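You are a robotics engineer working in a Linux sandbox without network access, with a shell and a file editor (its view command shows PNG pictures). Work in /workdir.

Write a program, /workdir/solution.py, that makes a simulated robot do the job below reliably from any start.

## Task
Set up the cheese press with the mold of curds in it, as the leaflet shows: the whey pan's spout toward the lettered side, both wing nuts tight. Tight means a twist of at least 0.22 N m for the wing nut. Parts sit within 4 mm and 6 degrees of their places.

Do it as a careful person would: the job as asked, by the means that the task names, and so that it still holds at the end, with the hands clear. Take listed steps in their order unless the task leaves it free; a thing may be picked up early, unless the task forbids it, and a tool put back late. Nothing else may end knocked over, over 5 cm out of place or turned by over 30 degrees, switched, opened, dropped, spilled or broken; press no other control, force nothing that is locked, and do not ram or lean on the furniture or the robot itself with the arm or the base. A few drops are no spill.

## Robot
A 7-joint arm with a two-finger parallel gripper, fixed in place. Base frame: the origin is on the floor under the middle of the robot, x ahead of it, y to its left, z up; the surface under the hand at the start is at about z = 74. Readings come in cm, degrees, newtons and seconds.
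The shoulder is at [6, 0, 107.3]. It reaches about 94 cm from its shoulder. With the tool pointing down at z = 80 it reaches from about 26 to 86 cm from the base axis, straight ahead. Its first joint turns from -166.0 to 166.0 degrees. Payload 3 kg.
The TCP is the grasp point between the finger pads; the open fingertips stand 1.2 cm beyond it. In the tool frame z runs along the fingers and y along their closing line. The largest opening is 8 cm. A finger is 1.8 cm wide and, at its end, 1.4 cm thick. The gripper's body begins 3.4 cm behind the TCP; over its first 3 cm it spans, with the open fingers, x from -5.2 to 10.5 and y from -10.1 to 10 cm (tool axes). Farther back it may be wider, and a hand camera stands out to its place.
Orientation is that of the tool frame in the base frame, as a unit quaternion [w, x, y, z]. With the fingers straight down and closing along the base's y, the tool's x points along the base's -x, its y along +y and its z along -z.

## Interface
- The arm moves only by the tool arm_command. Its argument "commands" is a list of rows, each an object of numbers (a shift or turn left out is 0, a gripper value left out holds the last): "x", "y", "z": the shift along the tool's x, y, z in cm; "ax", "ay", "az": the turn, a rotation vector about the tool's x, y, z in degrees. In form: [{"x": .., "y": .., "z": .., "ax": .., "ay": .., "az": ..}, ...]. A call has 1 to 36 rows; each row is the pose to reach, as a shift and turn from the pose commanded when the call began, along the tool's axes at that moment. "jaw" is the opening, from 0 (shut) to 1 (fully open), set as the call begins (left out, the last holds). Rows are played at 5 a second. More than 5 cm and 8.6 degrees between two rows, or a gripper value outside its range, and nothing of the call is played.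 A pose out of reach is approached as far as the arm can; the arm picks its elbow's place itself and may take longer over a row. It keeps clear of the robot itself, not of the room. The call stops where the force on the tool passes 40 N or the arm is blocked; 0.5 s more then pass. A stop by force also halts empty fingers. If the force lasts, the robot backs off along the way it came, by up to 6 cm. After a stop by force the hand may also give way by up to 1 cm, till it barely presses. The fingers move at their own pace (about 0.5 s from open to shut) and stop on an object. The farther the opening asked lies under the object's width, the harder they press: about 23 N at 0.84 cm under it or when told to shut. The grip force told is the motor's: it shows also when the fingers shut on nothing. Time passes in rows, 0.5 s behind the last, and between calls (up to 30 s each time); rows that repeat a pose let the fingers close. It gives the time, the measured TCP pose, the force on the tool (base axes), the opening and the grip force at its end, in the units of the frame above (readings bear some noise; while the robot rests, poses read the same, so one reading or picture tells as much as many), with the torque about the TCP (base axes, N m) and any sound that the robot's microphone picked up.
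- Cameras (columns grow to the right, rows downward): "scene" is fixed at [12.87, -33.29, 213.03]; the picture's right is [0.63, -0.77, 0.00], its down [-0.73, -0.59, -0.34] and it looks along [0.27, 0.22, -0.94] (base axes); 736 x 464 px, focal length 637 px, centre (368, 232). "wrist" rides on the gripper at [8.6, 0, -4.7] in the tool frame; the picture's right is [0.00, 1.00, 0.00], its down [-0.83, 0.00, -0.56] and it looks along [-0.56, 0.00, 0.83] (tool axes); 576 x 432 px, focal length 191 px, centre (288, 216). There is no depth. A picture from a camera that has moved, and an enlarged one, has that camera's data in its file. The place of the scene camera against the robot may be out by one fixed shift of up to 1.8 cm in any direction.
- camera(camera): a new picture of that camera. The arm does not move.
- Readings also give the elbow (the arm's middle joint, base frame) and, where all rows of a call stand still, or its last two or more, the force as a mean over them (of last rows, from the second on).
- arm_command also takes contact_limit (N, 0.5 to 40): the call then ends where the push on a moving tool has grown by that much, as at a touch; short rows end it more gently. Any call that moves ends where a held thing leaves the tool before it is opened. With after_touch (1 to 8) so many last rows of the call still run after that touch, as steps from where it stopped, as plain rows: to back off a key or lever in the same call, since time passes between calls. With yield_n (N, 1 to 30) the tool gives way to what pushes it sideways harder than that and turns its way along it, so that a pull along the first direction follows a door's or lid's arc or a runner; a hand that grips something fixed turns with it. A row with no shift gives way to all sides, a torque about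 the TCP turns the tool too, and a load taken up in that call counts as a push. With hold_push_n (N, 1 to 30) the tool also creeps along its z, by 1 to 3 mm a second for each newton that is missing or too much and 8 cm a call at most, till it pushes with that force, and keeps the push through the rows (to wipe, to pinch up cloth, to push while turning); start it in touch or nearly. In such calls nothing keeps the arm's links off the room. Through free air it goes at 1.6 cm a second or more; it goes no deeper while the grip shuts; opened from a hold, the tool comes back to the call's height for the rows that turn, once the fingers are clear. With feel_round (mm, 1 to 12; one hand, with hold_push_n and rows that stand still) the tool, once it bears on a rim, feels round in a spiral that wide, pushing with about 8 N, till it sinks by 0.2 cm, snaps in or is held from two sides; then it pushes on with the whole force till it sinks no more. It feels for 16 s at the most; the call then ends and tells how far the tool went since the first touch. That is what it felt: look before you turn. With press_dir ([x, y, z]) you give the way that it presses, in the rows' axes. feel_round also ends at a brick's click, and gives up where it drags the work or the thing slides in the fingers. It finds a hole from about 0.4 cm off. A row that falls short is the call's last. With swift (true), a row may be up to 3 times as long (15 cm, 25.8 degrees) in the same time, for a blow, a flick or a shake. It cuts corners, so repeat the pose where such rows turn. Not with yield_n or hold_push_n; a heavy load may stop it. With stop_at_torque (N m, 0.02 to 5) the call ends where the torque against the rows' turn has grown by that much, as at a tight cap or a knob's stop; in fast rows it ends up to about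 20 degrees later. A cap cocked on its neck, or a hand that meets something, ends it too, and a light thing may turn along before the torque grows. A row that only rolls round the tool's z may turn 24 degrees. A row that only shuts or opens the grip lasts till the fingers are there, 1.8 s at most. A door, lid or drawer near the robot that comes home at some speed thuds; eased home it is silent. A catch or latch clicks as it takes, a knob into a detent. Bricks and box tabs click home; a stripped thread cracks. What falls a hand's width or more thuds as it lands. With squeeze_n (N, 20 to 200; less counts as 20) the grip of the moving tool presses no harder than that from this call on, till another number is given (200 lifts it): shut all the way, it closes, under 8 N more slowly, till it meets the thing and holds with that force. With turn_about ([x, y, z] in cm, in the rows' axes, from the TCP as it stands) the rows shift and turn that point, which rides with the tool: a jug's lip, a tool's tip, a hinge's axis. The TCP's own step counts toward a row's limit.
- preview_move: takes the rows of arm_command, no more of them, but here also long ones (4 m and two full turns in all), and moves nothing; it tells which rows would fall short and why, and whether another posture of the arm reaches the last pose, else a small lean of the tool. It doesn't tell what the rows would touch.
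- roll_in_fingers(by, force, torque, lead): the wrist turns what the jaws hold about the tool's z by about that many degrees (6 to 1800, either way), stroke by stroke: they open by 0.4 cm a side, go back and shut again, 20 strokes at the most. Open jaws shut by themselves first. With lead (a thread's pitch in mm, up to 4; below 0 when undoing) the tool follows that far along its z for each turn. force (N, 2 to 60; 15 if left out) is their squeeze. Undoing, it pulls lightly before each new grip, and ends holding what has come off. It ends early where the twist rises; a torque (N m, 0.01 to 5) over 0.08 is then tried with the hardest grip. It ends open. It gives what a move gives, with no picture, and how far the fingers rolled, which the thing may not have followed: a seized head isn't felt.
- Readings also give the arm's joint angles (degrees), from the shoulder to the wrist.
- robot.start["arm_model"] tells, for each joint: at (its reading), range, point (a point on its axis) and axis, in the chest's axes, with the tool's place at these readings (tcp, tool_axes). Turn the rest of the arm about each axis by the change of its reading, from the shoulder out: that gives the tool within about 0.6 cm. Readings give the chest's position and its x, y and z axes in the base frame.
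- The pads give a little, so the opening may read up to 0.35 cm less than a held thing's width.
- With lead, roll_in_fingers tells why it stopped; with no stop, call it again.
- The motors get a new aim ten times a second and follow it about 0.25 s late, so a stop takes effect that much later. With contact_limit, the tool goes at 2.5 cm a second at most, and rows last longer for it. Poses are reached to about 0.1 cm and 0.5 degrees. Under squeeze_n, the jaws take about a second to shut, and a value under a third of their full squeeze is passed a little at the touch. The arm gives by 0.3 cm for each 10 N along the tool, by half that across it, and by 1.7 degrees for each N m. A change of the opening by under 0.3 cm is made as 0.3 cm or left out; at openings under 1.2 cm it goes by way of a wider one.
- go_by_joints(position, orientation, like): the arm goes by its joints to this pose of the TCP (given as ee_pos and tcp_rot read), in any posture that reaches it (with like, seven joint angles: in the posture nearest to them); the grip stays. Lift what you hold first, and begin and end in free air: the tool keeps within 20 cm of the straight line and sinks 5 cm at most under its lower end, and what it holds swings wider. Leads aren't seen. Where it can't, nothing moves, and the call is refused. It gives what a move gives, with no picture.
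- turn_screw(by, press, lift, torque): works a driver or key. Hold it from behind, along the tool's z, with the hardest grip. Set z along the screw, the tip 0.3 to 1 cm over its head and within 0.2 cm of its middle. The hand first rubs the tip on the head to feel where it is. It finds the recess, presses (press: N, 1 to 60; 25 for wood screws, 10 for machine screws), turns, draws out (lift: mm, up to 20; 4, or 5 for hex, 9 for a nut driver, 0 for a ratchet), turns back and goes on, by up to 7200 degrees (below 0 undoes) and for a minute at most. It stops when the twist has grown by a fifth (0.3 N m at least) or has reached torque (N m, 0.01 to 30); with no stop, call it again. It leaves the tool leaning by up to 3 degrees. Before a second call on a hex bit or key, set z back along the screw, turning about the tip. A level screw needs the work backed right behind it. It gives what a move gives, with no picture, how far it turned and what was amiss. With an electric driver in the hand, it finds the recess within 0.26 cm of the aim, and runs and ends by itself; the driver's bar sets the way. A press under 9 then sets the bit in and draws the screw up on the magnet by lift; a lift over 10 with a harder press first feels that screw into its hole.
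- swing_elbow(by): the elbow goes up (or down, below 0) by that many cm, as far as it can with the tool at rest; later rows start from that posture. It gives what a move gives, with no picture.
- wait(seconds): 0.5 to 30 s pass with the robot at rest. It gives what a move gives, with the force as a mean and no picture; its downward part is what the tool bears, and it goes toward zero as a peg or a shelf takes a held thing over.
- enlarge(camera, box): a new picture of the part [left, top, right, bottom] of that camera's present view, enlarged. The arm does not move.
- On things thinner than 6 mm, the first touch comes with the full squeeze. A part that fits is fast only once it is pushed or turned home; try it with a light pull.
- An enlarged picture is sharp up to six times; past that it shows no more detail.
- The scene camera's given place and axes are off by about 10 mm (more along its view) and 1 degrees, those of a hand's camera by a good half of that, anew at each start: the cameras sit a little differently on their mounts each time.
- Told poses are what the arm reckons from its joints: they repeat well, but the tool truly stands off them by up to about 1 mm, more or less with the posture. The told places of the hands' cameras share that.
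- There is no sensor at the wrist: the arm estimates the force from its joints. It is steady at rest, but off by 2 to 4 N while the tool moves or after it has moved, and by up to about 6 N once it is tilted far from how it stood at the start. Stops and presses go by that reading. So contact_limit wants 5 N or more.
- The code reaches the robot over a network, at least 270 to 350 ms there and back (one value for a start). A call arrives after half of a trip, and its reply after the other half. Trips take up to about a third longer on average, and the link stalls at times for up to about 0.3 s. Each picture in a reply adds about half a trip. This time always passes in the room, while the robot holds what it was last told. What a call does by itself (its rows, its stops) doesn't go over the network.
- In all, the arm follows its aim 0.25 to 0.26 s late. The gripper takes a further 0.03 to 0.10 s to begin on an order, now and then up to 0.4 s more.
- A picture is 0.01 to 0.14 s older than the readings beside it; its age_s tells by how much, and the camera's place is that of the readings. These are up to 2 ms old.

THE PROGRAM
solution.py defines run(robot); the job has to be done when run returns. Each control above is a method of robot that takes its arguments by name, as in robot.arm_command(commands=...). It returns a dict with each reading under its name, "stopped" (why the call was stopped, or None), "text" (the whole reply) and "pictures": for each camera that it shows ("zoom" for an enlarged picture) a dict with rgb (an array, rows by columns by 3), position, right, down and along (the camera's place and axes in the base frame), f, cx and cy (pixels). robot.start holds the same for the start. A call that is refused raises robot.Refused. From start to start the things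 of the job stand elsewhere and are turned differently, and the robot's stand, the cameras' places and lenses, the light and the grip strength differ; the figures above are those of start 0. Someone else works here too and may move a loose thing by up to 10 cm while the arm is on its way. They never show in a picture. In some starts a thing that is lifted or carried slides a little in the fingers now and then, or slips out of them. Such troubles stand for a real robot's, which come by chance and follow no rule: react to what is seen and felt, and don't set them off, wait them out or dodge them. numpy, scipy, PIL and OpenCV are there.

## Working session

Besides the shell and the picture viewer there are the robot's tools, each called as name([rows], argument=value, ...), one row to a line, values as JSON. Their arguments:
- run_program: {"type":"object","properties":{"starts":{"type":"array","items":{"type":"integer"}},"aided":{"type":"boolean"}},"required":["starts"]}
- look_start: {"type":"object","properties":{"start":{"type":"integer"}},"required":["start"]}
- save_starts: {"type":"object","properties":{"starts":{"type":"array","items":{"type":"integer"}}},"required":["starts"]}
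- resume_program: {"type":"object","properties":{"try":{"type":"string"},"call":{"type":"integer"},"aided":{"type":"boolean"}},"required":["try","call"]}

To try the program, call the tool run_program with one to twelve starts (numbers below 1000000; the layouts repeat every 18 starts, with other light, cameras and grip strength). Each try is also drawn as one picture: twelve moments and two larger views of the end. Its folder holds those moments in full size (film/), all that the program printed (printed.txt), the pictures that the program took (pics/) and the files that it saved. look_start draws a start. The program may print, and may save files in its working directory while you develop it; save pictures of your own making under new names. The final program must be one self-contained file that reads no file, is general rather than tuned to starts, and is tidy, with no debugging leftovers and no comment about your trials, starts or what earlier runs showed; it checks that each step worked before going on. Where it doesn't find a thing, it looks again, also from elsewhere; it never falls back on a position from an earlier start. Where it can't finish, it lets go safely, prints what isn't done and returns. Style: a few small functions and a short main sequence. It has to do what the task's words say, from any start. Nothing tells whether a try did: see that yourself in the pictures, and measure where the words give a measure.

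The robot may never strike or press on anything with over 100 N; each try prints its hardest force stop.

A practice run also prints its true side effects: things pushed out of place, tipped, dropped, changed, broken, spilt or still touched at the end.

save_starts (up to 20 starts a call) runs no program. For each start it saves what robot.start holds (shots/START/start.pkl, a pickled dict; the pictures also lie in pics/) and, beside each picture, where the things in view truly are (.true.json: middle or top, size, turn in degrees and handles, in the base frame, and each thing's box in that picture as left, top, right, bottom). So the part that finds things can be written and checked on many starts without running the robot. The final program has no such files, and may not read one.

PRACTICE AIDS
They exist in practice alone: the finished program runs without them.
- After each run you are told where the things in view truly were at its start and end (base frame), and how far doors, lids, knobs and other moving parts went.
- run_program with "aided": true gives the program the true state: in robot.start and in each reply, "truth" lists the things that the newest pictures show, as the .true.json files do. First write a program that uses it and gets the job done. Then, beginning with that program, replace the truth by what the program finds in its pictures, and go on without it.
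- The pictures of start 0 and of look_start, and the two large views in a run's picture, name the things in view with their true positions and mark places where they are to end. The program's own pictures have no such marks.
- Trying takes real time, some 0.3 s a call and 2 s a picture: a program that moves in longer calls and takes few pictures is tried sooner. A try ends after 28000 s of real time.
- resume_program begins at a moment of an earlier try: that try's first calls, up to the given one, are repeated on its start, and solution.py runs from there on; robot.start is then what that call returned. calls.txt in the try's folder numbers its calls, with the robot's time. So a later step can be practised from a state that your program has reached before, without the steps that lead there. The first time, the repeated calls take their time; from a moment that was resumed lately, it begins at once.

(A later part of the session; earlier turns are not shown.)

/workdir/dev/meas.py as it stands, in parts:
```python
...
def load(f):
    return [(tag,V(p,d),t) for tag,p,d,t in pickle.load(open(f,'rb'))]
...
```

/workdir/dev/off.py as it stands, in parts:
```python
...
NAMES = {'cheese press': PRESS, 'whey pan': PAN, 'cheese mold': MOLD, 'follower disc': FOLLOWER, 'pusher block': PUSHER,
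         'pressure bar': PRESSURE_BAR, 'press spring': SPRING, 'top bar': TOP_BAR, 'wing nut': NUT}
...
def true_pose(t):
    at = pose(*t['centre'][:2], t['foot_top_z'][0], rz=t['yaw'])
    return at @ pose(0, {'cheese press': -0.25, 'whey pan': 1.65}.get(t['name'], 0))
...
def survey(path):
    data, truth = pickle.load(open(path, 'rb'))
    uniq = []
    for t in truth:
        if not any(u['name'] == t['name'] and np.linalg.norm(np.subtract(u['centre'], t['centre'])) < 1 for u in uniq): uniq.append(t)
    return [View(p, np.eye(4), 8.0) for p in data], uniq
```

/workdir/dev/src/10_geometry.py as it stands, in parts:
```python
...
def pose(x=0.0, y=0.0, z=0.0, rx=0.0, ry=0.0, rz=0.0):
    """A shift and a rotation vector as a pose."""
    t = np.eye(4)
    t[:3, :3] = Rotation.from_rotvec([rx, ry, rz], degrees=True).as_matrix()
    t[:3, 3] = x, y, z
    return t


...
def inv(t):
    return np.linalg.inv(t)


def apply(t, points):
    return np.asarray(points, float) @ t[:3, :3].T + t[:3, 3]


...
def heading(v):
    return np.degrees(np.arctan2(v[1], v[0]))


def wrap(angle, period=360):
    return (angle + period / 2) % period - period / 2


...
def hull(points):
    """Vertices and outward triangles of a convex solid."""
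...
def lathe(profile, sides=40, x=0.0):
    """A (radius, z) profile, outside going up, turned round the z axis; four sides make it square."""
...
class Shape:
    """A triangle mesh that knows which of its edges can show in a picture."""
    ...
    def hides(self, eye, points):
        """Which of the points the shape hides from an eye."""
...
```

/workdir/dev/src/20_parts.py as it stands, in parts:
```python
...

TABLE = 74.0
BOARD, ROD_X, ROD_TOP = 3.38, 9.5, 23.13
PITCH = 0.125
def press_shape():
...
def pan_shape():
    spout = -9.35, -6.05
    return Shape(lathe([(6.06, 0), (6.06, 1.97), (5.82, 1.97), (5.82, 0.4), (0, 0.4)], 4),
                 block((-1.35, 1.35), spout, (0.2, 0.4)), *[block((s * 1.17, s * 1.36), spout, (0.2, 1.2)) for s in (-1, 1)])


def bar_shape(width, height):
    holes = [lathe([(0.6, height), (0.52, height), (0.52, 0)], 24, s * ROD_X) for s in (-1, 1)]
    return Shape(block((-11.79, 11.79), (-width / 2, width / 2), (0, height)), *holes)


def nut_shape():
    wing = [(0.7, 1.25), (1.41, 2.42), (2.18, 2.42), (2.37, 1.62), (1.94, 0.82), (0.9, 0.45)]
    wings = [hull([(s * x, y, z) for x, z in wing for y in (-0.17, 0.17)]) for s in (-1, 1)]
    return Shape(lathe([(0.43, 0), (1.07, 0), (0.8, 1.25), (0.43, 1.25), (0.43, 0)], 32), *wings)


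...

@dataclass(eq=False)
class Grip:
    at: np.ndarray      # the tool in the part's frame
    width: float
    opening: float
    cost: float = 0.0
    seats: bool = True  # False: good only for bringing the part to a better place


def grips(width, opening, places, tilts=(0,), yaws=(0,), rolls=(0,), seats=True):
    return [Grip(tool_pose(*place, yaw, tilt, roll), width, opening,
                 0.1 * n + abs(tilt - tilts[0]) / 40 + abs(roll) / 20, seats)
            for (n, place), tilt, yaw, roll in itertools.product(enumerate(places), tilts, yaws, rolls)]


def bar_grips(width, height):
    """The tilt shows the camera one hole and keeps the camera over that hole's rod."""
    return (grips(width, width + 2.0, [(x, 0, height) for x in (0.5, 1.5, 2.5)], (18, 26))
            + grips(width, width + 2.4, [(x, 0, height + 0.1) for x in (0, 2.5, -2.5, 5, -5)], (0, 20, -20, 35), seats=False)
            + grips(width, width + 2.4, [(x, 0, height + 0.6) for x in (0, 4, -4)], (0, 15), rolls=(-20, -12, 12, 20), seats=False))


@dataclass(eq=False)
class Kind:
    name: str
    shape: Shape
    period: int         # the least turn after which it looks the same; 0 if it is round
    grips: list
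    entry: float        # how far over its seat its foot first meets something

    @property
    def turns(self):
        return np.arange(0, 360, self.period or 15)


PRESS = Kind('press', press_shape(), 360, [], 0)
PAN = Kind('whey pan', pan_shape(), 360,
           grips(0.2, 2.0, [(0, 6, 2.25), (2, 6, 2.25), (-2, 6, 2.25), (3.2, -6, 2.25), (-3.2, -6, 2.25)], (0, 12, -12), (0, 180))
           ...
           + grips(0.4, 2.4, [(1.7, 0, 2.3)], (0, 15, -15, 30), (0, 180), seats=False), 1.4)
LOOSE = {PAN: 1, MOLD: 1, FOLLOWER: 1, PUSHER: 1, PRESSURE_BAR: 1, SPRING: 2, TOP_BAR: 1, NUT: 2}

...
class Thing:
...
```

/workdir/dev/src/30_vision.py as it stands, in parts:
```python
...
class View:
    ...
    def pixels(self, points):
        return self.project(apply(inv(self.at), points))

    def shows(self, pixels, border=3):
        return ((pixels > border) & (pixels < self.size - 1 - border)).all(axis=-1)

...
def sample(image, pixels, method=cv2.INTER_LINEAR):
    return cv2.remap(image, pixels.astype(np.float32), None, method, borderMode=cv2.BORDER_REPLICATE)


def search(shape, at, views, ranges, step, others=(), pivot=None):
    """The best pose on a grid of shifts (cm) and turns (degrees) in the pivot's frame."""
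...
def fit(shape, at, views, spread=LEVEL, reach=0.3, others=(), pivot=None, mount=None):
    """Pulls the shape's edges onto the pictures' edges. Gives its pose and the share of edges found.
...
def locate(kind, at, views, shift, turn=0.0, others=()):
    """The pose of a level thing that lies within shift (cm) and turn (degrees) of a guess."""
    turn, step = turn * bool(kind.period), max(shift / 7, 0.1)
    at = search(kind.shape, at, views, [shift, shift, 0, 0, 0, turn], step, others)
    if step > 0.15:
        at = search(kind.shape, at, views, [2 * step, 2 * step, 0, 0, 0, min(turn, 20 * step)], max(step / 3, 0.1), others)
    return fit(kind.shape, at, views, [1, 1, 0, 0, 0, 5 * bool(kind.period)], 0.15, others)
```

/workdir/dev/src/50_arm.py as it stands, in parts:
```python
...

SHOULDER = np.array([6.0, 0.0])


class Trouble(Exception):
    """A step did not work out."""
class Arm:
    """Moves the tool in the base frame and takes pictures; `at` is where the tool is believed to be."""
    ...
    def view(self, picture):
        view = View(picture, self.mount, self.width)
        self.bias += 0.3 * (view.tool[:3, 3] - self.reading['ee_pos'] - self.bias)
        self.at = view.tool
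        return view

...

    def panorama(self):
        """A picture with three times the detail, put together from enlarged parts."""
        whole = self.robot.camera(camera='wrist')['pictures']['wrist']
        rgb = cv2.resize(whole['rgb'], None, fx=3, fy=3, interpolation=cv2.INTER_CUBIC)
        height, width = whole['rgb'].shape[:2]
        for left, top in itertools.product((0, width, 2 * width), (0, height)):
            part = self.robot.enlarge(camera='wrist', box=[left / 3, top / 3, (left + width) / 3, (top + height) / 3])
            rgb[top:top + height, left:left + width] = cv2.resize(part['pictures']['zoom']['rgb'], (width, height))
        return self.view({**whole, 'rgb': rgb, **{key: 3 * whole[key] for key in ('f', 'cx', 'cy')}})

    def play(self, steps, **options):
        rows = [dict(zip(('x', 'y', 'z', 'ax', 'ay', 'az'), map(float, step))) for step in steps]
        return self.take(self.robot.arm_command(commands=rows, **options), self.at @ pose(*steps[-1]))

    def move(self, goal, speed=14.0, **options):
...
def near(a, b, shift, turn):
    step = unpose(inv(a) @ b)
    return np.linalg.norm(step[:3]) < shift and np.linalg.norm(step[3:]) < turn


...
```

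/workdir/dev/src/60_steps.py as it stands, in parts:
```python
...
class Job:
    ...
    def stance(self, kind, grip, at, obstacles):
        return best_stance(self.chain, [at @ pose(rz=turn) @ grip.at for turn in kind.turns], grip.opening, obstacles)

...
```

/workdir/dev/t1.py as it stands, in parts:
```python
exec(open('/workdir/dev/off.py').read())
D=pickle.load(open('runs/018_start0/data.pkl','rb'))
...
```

View /workdir/dev/a.png

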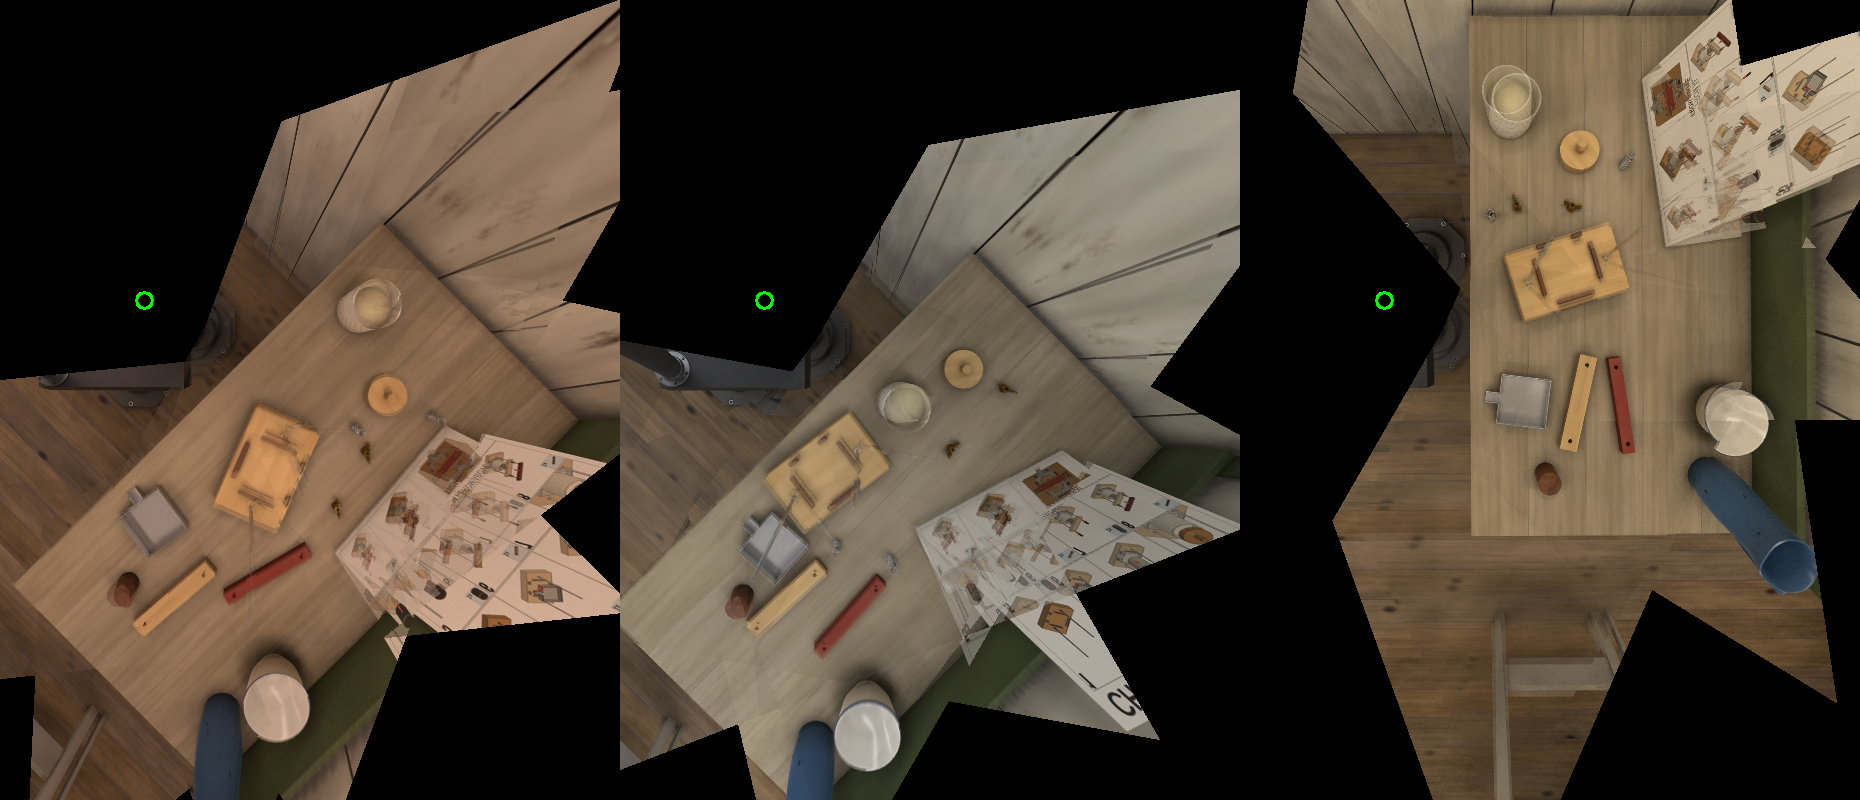

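```bash
cd /workdir && python3 - <<'EOF'
p='/workdir/dev/src/50_arm.py'; s=open(p).read()
a=s.index("    def panorama(self)"); b=s.index("    def play(self, steps")
s=s[:a]+'''    def panorama(self):
        """A picture with three times the detail, put together from enlarged parts of evened brightness."""
        whole = self.robot.camera(camera='wrist')['pictures']['wrist']
        rgb = cv2.resize(whole['rgb'], None, fx=3, fy=3, interpolation=cv2.INTER_CUBIC)
        height, width = whole['rgb'].shape[:2]
        for left, top in itertools.product((0, width, 2 * width), (0, height)):
            box = [left / 3, top / 3, (left + width) / 3, (top + height) / 3]
            part = self.robot.enlarge(camera='wrist', box=box)['pictures']['zoom']['rgb']
            tile = rgb[top:top + height, left:left + width]
            wanted, given = (cv2.blur(image + np.float32(5), (81, 81)) for image in (tile, part))
            tile[:] = np.clip(part * wanted / given, 0, 255)
        return self.view({**whole, 'rgb': rgb, **{key: 3 * whole[key] for key in ('f', 'cx', 'cy')}})

'''+s[b:]
open(p,'w').write(s)
p='/workdir/dev/src/20_parts.py'; s=open(p).read()
s=s.replace("LOOSE = {","LEAFLET = Kind('leaflet', Shape(hull([(x, y + d, z) for x in (-21, 21) for y, z in ((-6.75, 0), (6.75, 26.45)) for d in (0, 0.05)])), 360, [], 0)\nLOOSE = {")
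open(p,'w').write(s)
EOF
cat > dev/mksurvey.py <<'EOF'
exec(open('/workdir/dev/off.py').read())
for d in sorted(glob.glob('runs/019*')):
    fs=[x for x in sorted(glob.glob(d+'/pics/*.png')) if '/000_' not in x]
    data,truth=pickle.load(open(d+'/survey.pkl','rb'))
    class R:
        it=iter(fs)
        def get(s,k):
            f=next(s.it); p=json.load(open(f[:-4]+'.json')); p['rgb']=cv2.imread(f)[...,::-1].copy(); return {'pictures':{k:p}}
        def camera(s,**k): return s.get('wrist')
        def enlarge(s,**k): return s.get('zoom')
    a=Arm.__new__(Arm); a.robot=R(); a.view=lambda p:p
    pickle.dump(([a.panorama() for _ in data],truth),open('dev/sv_'+d.split('start')[1]+'.pkl','wb'))
EOF
python3 dev/mksurvey.py && cat > dev/t2.py <<'EOF'
exec(open('/workdir/dev/off.py').read())
import time
M=np.array([[1/3,1/3,1/3],[1,-1,0],[0,-1,1]]).T
S={}
for f in sorted(glob.glob('dev/sv_*.pkl')):
    V,T=survey(f)
    for vi in (0,3):
        v=V[vi]
        az=heading(v.tool[:2,3]-SHOULDER)
        P=np.array([apply(pose(*SHOULDER,rz=az+a),[r,0,TABLE]) for a in range(-30,31,2) for r in range(44,70,2)])
        lg=np.log(cv2.GaussianBlur(v.rgb,(0,0),1).astype(np.float32)+8)@M
        tab=np.median(sample(lg,v.pixels(P)[None])[0],axis=0)
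        tb=sample(lg,v.pixels(P)[None])[0]-tab
        S.setdefault('table',[]).append(np.r_[np.percentile(tb,[25,50,75],axis=0).T.ravel(),0]); S.setdefault('abs',[]).append(np.r_[np.repeat(tab,3),0])
        for t in T:
            k=NAMES[t['name']]; at=true_pose(t)
            if not v.shows(v.pixels(at[:3,3]),60) or v.pixels(at[:3,3])[1]>800: continue
            at,q=locate(k,at,[v],1.5,4)
            pts=k.shape.cloud; pts=pts[np.random.default_rng(0).permutation(len(pts))[:400]]; pts=pts[~k.shape.hides(apply(inv(at),v.at[:3,3]),pts)]
            c=sample(lg,v.pixels(apply(at,pts))[None])[0]-tab
            S.setdefault(k.name,[]).append(np.r_[np.percentile(c,[25,50,75],axis=0).T.ravel(),q])
for k,r in S.items():
    r=np.array(r); print(f'{k:14s}',len(r),'L',np.median(r[:,:3],0),'med range',r[:,1].min().round(2),r[:,1].max().round(2),'| a',np.median(r[:,3:6],0),r[:,4].min().round(2),r[:,4].max().round(2),'| b',np.median(r[:,6:9],0),r[:,7].min().round(2),r[:,7].max().round(2),'| q',np.percentile(r[:,9],[0,10,50]))
EOF
time python3 dev/t2.py
```

```text
table          18 L [-0.1   0.    0.09] med range 0.0 0.0 | a [-0.01  0.    0.07] 0.0 0.0 | b [-0.11  0.    0.01] 0.0 0.0 | q [0. 0. 0.]
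abs            18 L [4.75 4.75 4.75] med range 4.64 5.02 | a [0.16 0.16 0.16] 0.04 0.25 | b [-0.26 -0.26 -0.26] -0.33 -0.17 | q [0. 0. 0.]
press          18 L [-0.12  0.11  0.18] med range 0.04 0.27 | a [0.08 0.08 0.09] 0.07 0.09 | b [-0.17 -0.15 -0.13] -0.17 -0.13 | q [0.4  0.46 0.71]
whey pan       18 L [-0.13  0.09  0.19] med range -0.04 0.19 | a [-0.1  -0.09 -0.08] -0.1 -0.08 | b [0.17 0.18 0.18] 0.16 0.19 | q [0.48 0.49 0.67]
mold           17 L [0.02 0.12 0.22] med range 0.01 0.22 | a [-0.04 -0.04 -0.03] -0.05 -0.03 | b [-0.01  0.06  0.08] 0.04 0.07 | q [0.38 0.46 0.76]
pusher block   16 L [-0.97 -0.61 -0.4 ] med range -0.78 -0.49 | a [0.18 0.24 0.28] 0.22 0.28 | b [-0.18 -0.07 -0.04] -0.11 -0.04 | q [0.59 0.83 0.96]
pressure bar   18 L [-0.36  0.2   0.23] med range 0.12 0.29 | a [0.08 0.09 0.1 ] 0.08 0.1 | b [-0.17 -0.15 -0.13] -0.17 -0.13 | q [0.45 0.74 0.87]
spring         35 L [-0.32 -0.21 -0.03] med range -0.51 -0.04 | a [-0.07 -0.05 -0.03] -0.07 -0.01 | b [0.07 0.12 0.15] 0.04 0.14 | q [0.54 0.61 0.75]
top bar        18 L [-0.98 -0.54 -0.4 ] med range -0.62 -0.44 | a [0.45 0.56 0.6 ] 0.48 0.64 | b [-0.05  0.01  0.03] -0.0 0.03 | q [0.9  0.91 0.95]
wing nut       35 L [-0.99 -0.77 -0.58] med range -1.06 -0.52 | a [0.1  0.15 0.19] 0.07 0.2 | b [-0.58 -0.43 -0.24] -0.64 -0.14 | q [0.74 0.84 0.9 ]
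follower disc  17 L [-0.13  0.13  0.18] med range -0.02 0.21 | a [0.08 0.09 0.11] 0.09 0.1 | b [-0.2  -0.18 -0.17] -0.19 -0.17 | q [0.39 0.42 0.77]
real	1m22.368s
user	1m21.663s
sys	0m1.630s
```

```bash
cd /workdir && python3 - <<'EOF'
p='/workdir/dev/src/20_parts.py'; s=open(p).read()
a=s.index("@dataclass(eq=False)\nclass Kind"); b=s.index("LOOSE = {")
s=s[:a]+'''@dataclass(eq=False)
class Kind:
    name: str
    shape: Shape
    period: int         # the least turn after which it looks the same; 0 if it is round
    tint: tuple         # brightness, redness and blueness against the table's, as logarithms
    level: float        # the height at which its footprint is looked for
    entry: float = 0.0  # how far over its seat its foot first meets something
    grips: list = ()

    def turns(self, step=0):
        """The turns that leave it as it is, or with a step those that do not."""
        return np.arange(0, self.period or 1, step) if step else np.arange(0, 360, self.period or 15)


TAN = 0.1, 0.085, -0.16
PRESS = Kind('press', press_shape(), 360, TAN, 3.0)
LEAFLET = Kind('leaflet', Shape(hull([(x, y + d, z) for x in (-21, 21) for y, z in ((-6.75, 0), (6.75, 26.45)) for d in (0, 0.05)])),
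               360, (0.2, -0.05, 0.11), 0.0)
PAN = Kind('whey pan', pan_shape(), 360, (0.05, -0.09, 0.18), 1.0, 0.9,
           grips(0.2, 2.0, [(0, 6, 2.25), (2, 6, 2.25), (-2, 6, 2.25), (3.2, -6, 2.25), (-3.2, -6, 2.25)], (0, 12, -12), (0, 180))
           + grips(0.2, 2.0, [(6, 0, 2), (-6, 0, 2)], (0, 20), (90, 270), seats=False))
MOLD = Kind('mold', Shape(lathe([(0, 0), (5.26, 0), (5.26, 8.17), (4.91, 8.17), (4.91, 5.4), (0, 5.4)], 64)), 0, (0.1, -0.04, 0.07), 4.0, 1.9,
            grips(0.4, 2.6, [(0, 5.08, 7.6)], (0, 15, 30), (0, 180)))
FOLLOWER = Kind('follower disc', Shape(lathe([(0, 0), (4.55, 0), (4.8, 0.25), (4.8, 1.48), (1.1, 1.48), (1.1, 3.08), (0.9, 3.28), (0, 3.28)], 64)),
                0, TAN, 1.2, 2.8, grips(2.2, 4.6, [(0, 0, 3.05)], (0, 12, -12, 24, 36)))
PUSHER = Kind('pusher block', Shape(lathe([(0, 0), (2.7, 0), (2.7, 4.28), (2.59, 4.39), (0, 4.39)], 48)), 0, (-0.65, 0.24, -0.08), 2.2, 1.9,
              grips(5.4, 7.8, [(0, 0, 3.8)], (0, 12, -12, 24, -24, 36, 48)))
PRESSURE_BAR = Kind('pressure bar', bar_shape(4.18, 1.78), 180, TAN, 1.2, 8.2, bar_grips(4.2, 1.7))
SPRING = Kind('spring', Shape(lathe([(0.7, 0), (0.9, 0), (1.02, 0.13), (1.02, 3.27), (0.92, 3.4), (0.8, 3.4), (0.7, 3.27), (0.7, 0)], 24)),
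              0, (-0.2, -0.05, 0.12), 1.9, 6.4, grips(2.0, 4.0, [(0, 0, 3.5)], (0, 12, -12, 24, -24, 36)))
TOP_BAR = Kind('top bar', bar_shape(3.0, 1.59), 180, (-0.6, 0.55, 0.0), 1.0, 3.0, bar_grips(3.0, 1.65))
NUT = Kind('wing nut', nut_shape(), 180, (-0.75, 0.15, -0.42), 1.2, 1.4,
           grips(4.8, 6.8, [(0, 0, 2.0)], yaws=(90,))
           + grips(4.8, 6.8, [(0, 0, 2.0)], (15, -15, 30), (90,), seats=False)
           + grips(0.4, 2.4, [(1.7, 0, 2.3)], (0, 15, -15, 30), (0, 180), seats=False))
'''+s[b:]
open(p,'w').write(s)
p='/workdir/dev/src/60_steps.py'; s=open(p).read()
s=s.replace("for turn in kind.turns]","for turn in kind.turns()]")
open(p,'w').write(s)
EOF
cat > dev/src/40_find.py <<'EOF'


# ---------------------------------------------------------------- finding things on the table

CELL = 0.4
CHART = np.dstack(np.meshgrid(np.arange(-25, 110, CELL), np.arange(-80, 105, CELL)))
AWAY = np.linalg.norm(CHART - SHOULDER, axis=2)


def paint(mask, pixels, faces):
    for corners in (16 * pixels[faces].clip(-5000, 5000)).astype(np.int32):
        cv2.fillConvexPoly(mask, corners, 1, shift=4)
    return mask


def widened(mask, cells):
    return cv2.distanceTransform(1 - mask, cv2.DIST_L2, 5) <= cells


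def chart(view, image, level):
    """An image as it falls on a level over the table; zero where the picture ends."""
    pixels = view.pixels(np.dstack([CHART, np.full(AWAY.shape, TABLE + level)]))
    return sample(image, pixels) * view.shows(pixels)[(...,) + (None,) * (image.ndim - 2)]


def tints(view):
    """The picture's colours against the table's, which is the commonest one near the hand."""
    logs = np.log(cv2.GaussianBlur(view.rgb, (0, 0), 1) + np.float32(8)) @ np.float32([[1 / 3, 1, 0], [1 / 3, -1, -1], [1 / 3, 0, 1]])
    found = chart(view, logs, 0)[(AWAY > 35) & (AWAY < 80) & (np.linalg.norm(CHART - view.tool[:2, 3], axis=2) < 50)]
    found = found[found[:, 0] > 0][::20]
    tree = cKDTree(found[:, 1:])
    commonest = found[tree.query_ball_point(found[:, 1:], 0.02, return_length=True).argmax(), 1:]
    return logs - np.median(found[tree.query_ball_point(commonest, 0.03)], axis=0)


def likeness(colours, tint):
    """How much (0 to 1) the colours are like a tint, or like its blend with the table's."""
    size = np.hypot(*tint[1:])
    share = colours[..., 1:] @ np.float32(tint[1:]) / size ** 2
    aside = np.linalg.norm(colours[..., 1:] - share[..., None] * np.float32(tint[1:]), axis=-1)
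    return (np.clip(np.minimum(2 * share - 0.5, 4.5 - 2 * share), 0, 1)
            * np.exp(-(aside / (0.02 + 0.3 * size)) ** 2 - ((colours[..., 0] - tint[0]) / 0.7) ** 4)).astype(np.float32)


def unexplained(view, things):
    """Where the picture shows neither the hand nor a known thing."""
    mask = np.zeros(view.rgb.shape[:2], np.uint8)
    for shape, at in [(view.hand, view.tool)] + [(t.kind.shape, t.at) for t in things]:
        ahead = apply(inv(view.at) @ at, shape.points)[shape.faces, 2].min(axis=1) > 0.5
        paint(mask, view.pixels(apply(at, shape.points)), shape.faces[ahead])
    return np.float32(~widened(mask, 3))


def guesses(kind, alike, foreign):
    """Poses at which the footprint is filled with the thing's colour and has the table round it."""
    half = int((np.abs(kind.shape.points[:, :2]).max() * 1.2 + kind.level + 3) / CELL)
    found, gap = [], 0.5 + 0.7 * kind.level
    for turn in kind.turns(5 if half > 30 else 20):
        corners = apply(pose(rz=turn), kind.shape.points)[:, :2] / CELL + half
        inside = paint(np.zeros((2 * half + 1,) * 2, np.uint8), corners, kind.shape.faces)
        ring = widened(inside, (gap + 1.5) / CELL) & ~widened(inside, gap / CELL)
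        filled, crowded = (cv2.filter2D(image, -1, np.float32(mask / mask.sum())) for image, mask in ((alike, inside), (foreign, ring)))
        score = filled * (1 - crowded) * (AWAY > 24) * (AWAY < 102)
        peaks = (score == cv2.dilate(score, np.ones((9, 9)))) & (score > 0.15)
        found += [(value, pose(*place, TABLE, rz=turn)) for value, place in zip(score[peaks], CHART[peaks])]
    best = []
    for value, at in sorted(found, key=lambda f: -f[0])[:200]:
        if value > 0.55 * max(f[0] for f in found) and not any(near(at, other, 3.5, 45 if kind.period == 360 else 999) for other in best):
            best.append(at)
    return best[:6]


def find(kind, views, known):
    """The things of a kind that the pictures show apart from the known ones, the surest first."""
    free = [unexplained(view, known) for view in views]
    alike = [likeness(view.tints, kind.tint) for view in views]
    foreign = [np.clip(np.linalg.norm(view.tints[..., 1:], axis=2) / 0.03 - 1, 0, 1) for view in views]
    seen = sum(chart(view, mask, kind.level) for view, mask in zip(views, free)) + 0.01
    maps = [sum(chart(view, image * mask, kind.level) for view, image, mask in zip(views, images, free)) / seen for images in (alike, foreign)]
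    found, others = [], [(t.kind.shape, t.at) for t in known]
    for at in guesses(kind, *maps):
        at, quality = locate(kind, at, views, 1.0 + 0.4 * kind.level + 2 * (kind is LEAFLET), 7 if kind.shape.high[0] > 5 else 30, others)
        cloud = kind.shape.cloud[::len(kind.shape.cloud) // 300 + 1]
        shown = [view.pixels(apply(at, cloud[~kind.shape.hides(apply(inv(at), view.at[:3, 3]), cloud)]))[None] for view in views]
        weights = [sample(mask, pixels) * view.shows(pixels) for view, mask, pixels in zip(views, free, shown)]
        colour = sum((sample(image, pixels) * w).sum() for image, pixels, w in zip(alike, shown, weights)) / (sum(w.sum() for w in weights) + 3)
        found.append((quality * colour, quality, colour, at))
    return sorted(found, key=lambda f: -f[0])
EOF
python3 - <<'EOF'
p='/workdir/dev/src/50_arm.py'; s=open(p).read()
s=s.replace("SHOULDER = np.array([6.0, 0.0])\n\n\n","\n",1)
open(p,'w').write(s)
p='/workdir/dev/src/20_parts.py'; s=open(p).read()
s=s.replace("TABLE = 74.0\n","TABLE, SHOULDER = 74.0, np.array([6.0, 0.0])\n",1)
open(p,'w').write(s)
EOF
cat > dev/t3.py <<'EOF'
exec(open('/workdir/dev/off.py').read())
import time
def err(k,at,T):
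    ts=[true_pose(t) for t in T if NAMES[t['name']] is k]
    if not ts: return f'({at[0,3]:.0f},{at[1,3]:.0f},{heading(at[:2,0]):.0f})'
    t=min(ts,key=lambda t:np.linalg.norm(t[:2,3]-at[:2,3])); d=np.linalg.norm(t[:2,3]-at[:2,3]); a=abs(wrap(heading(at[:2,0])-heading(t[:2,0]),k.period or 1e-9))
    return f'ok{d:.1f}' if d<2 and a<12 else f'FLIP' if d<2.5 else 'NO'
for f in sys.argv[1:]:
    V,T=survey(f); t0=time.time()
    for v in V: v.tints=tints(v)
    r=find(PRESS,V[:1],[]); print(f,'press',[f'{q:.2f}/{c:.2f}:{err(PRESS,at,T)}' for s,q,c,at in r])
    at=r[0][3]; mount=np.eye(4)
    at=true_pose(next(t for t in T if t['name']=='cheese press'))
    at=search(PRESS.shape,at,V,[1.5,1.5,0,0,0,4],0.4)
    for reach in 1.2,0.3: at,q=fit(PRESS.shape,at,V,[.05,.05,0,0,0,1],reach,mount=mount)
    known=[Thing(PRESS,at)]
    for k in [LEAFLET]+[PAN,MOLD,PRESSURE_BAR,TOP_BAR,FOLLOWER,PUSHER,NUT,SPRING]:
        r=find(k,V[:3],known); print('  ',k.name[:9],*[f'{q:.2f}/{c:.2f}:{err(k,at,T)}' for s,q,c,at in r])
        known+=[Thing(k,x[3]) for x in r[:LOOSE.get(k,1)]]
    print('   t',round(time.time()-t0))
EOF
export OMP_NUM_THREADS=1; python3 dev/t3.py dev/sv_18.pkl > /tmp/o1 2>&1 & python3 dev/t3.py dev/sv_19.pkl > /tmp/o2 2>&1; wait; cat /tmp/o1 /tmp/o2
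```

```text
dev/sv_18.pkl press ['0.84/0.80:ok0.3', '0.58/0.81:FLIP', '0.11/0.59:FLIP', '0.11/0.52:NO', '0.11/0.51:NO', '0.09/0.57:FLIP']
   leaflet 0.58/0.79:(78,-22,-88) 0.42/0.75:(78,-23,92) 0.43/0.70:(78,-18,-88) 0.39/0.76:(78,-20,92) 0.03/0.88:(10,-62,101) 0.08/0.00:(6,-61,-68)
   whey pan 0.81/0.85:ok0.5 0.75/0.81:FLIP 0.75/0.80:FLIP 0.75/0.78:FLIP 0.14/0.76:FLIP 0.10/0.70:FLIP
   mold 0.88/0.57:ok0.5 0.13/0.88:NO 0.13/0.81:NO 0.14/0.55:NO 0.09/0.54:NO 0.08/0.14:NO
   pressure  0.81/0.78:ok0.6
   top bar 1.00/0.70:ok0.7
   follower  0.84/0.92:ok0.5
   pusher bl 1.00/0.65:ok0.6
   wing nut 0.84/0.63:ok0.7 0.83/0.63:ok0.7
   spring 0.84/0.75:ok0.6 0.54/0.62:ok0.3 0.25/0.73:NO 0.15/0.87:NO 0.13/0.86:NO
   t 51
dev/sv_19.pkl press ['0.67/0.78:ok0.9', '0.63/0.77:FLIP', '0.15/0.50:NO', '0.13/0.53:NO', '0.13/0.54:NO', '0.11/0.52:FLIP']
   leaflet 0.45/0.88:(48,-31,117) 0.04/0.91:(52,-40,128) 0.04/0.87:(47,-38,-81) 0.03/0.89:(58,-40,155) 0.00/0.00:(50,-45,-34) 0.00/0.00:(44,-42,-49)
   whey pan 0.62/0.82:ok0.5 0.59/0.78:FLIP 0.56/0.78:FLIP 0.52/0.75:FLIP 0.11/0.78:FLIP 0.09/0.67:FLIP
   mold 0.87/0.65:ok0.8 0.25/0.78:NO 0.19/0.56:NO 0.14/0.60:NO 0.09/0.89:NO 0.08/0.89:NO
   pressure  0.89/0.77:ok0.7
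   top bar 0.90/0.68:ok0.9
   follower  0.76/0.90:ok0.8
   pusher bl 0.76/0.52:ok0.7
   wing nut 0.90/0.61:ok0.9 0.84/0.65:ok0.8
   spring 0.63/0.70:ok0.8 0.58/0.60:ok0.9 0.23/0.61:NO 0.00/0.81:NO
   t 48
```

```bash
cd /workdir && cat > dev/t2.py <<'EOF'
exec(open('/workdir/dev/off.py').read())
ims=[]
for f in sorted(glob.glob('dev/sv_*.pkl')):
    V,T=survey(f); V=V[:3]
    for v in V: v.tints=tints(v)
    free=[unexplained(v,[]) for v in V]
    plain=[np.float32((np.linalg.norm(v.tints[...,1:],axis=2)<0.04)&(np.abs(v.tints[...,0]+0.1)<0.5)) for v in V]
    seen=sum(chart(v,m,0) for v,m in zip(V,free))+0.01
    a=sum(chart(v,p*m,0) for v,p,m in zip(V,plain,free))/seen
    b=chart(V[0],plain[0]*free[0],0)
    ims.append(np.dstack([a,a,b])*255)
ims.append(ims[0]*0)
cv2.imwrite('dev/a.png',np.vstack([np.hstack(ims[:5]),np.hstack(ims[5:])]).astype(np.uint8))
EOF
python3 dev/t2.py
```

```text
(no output)
```

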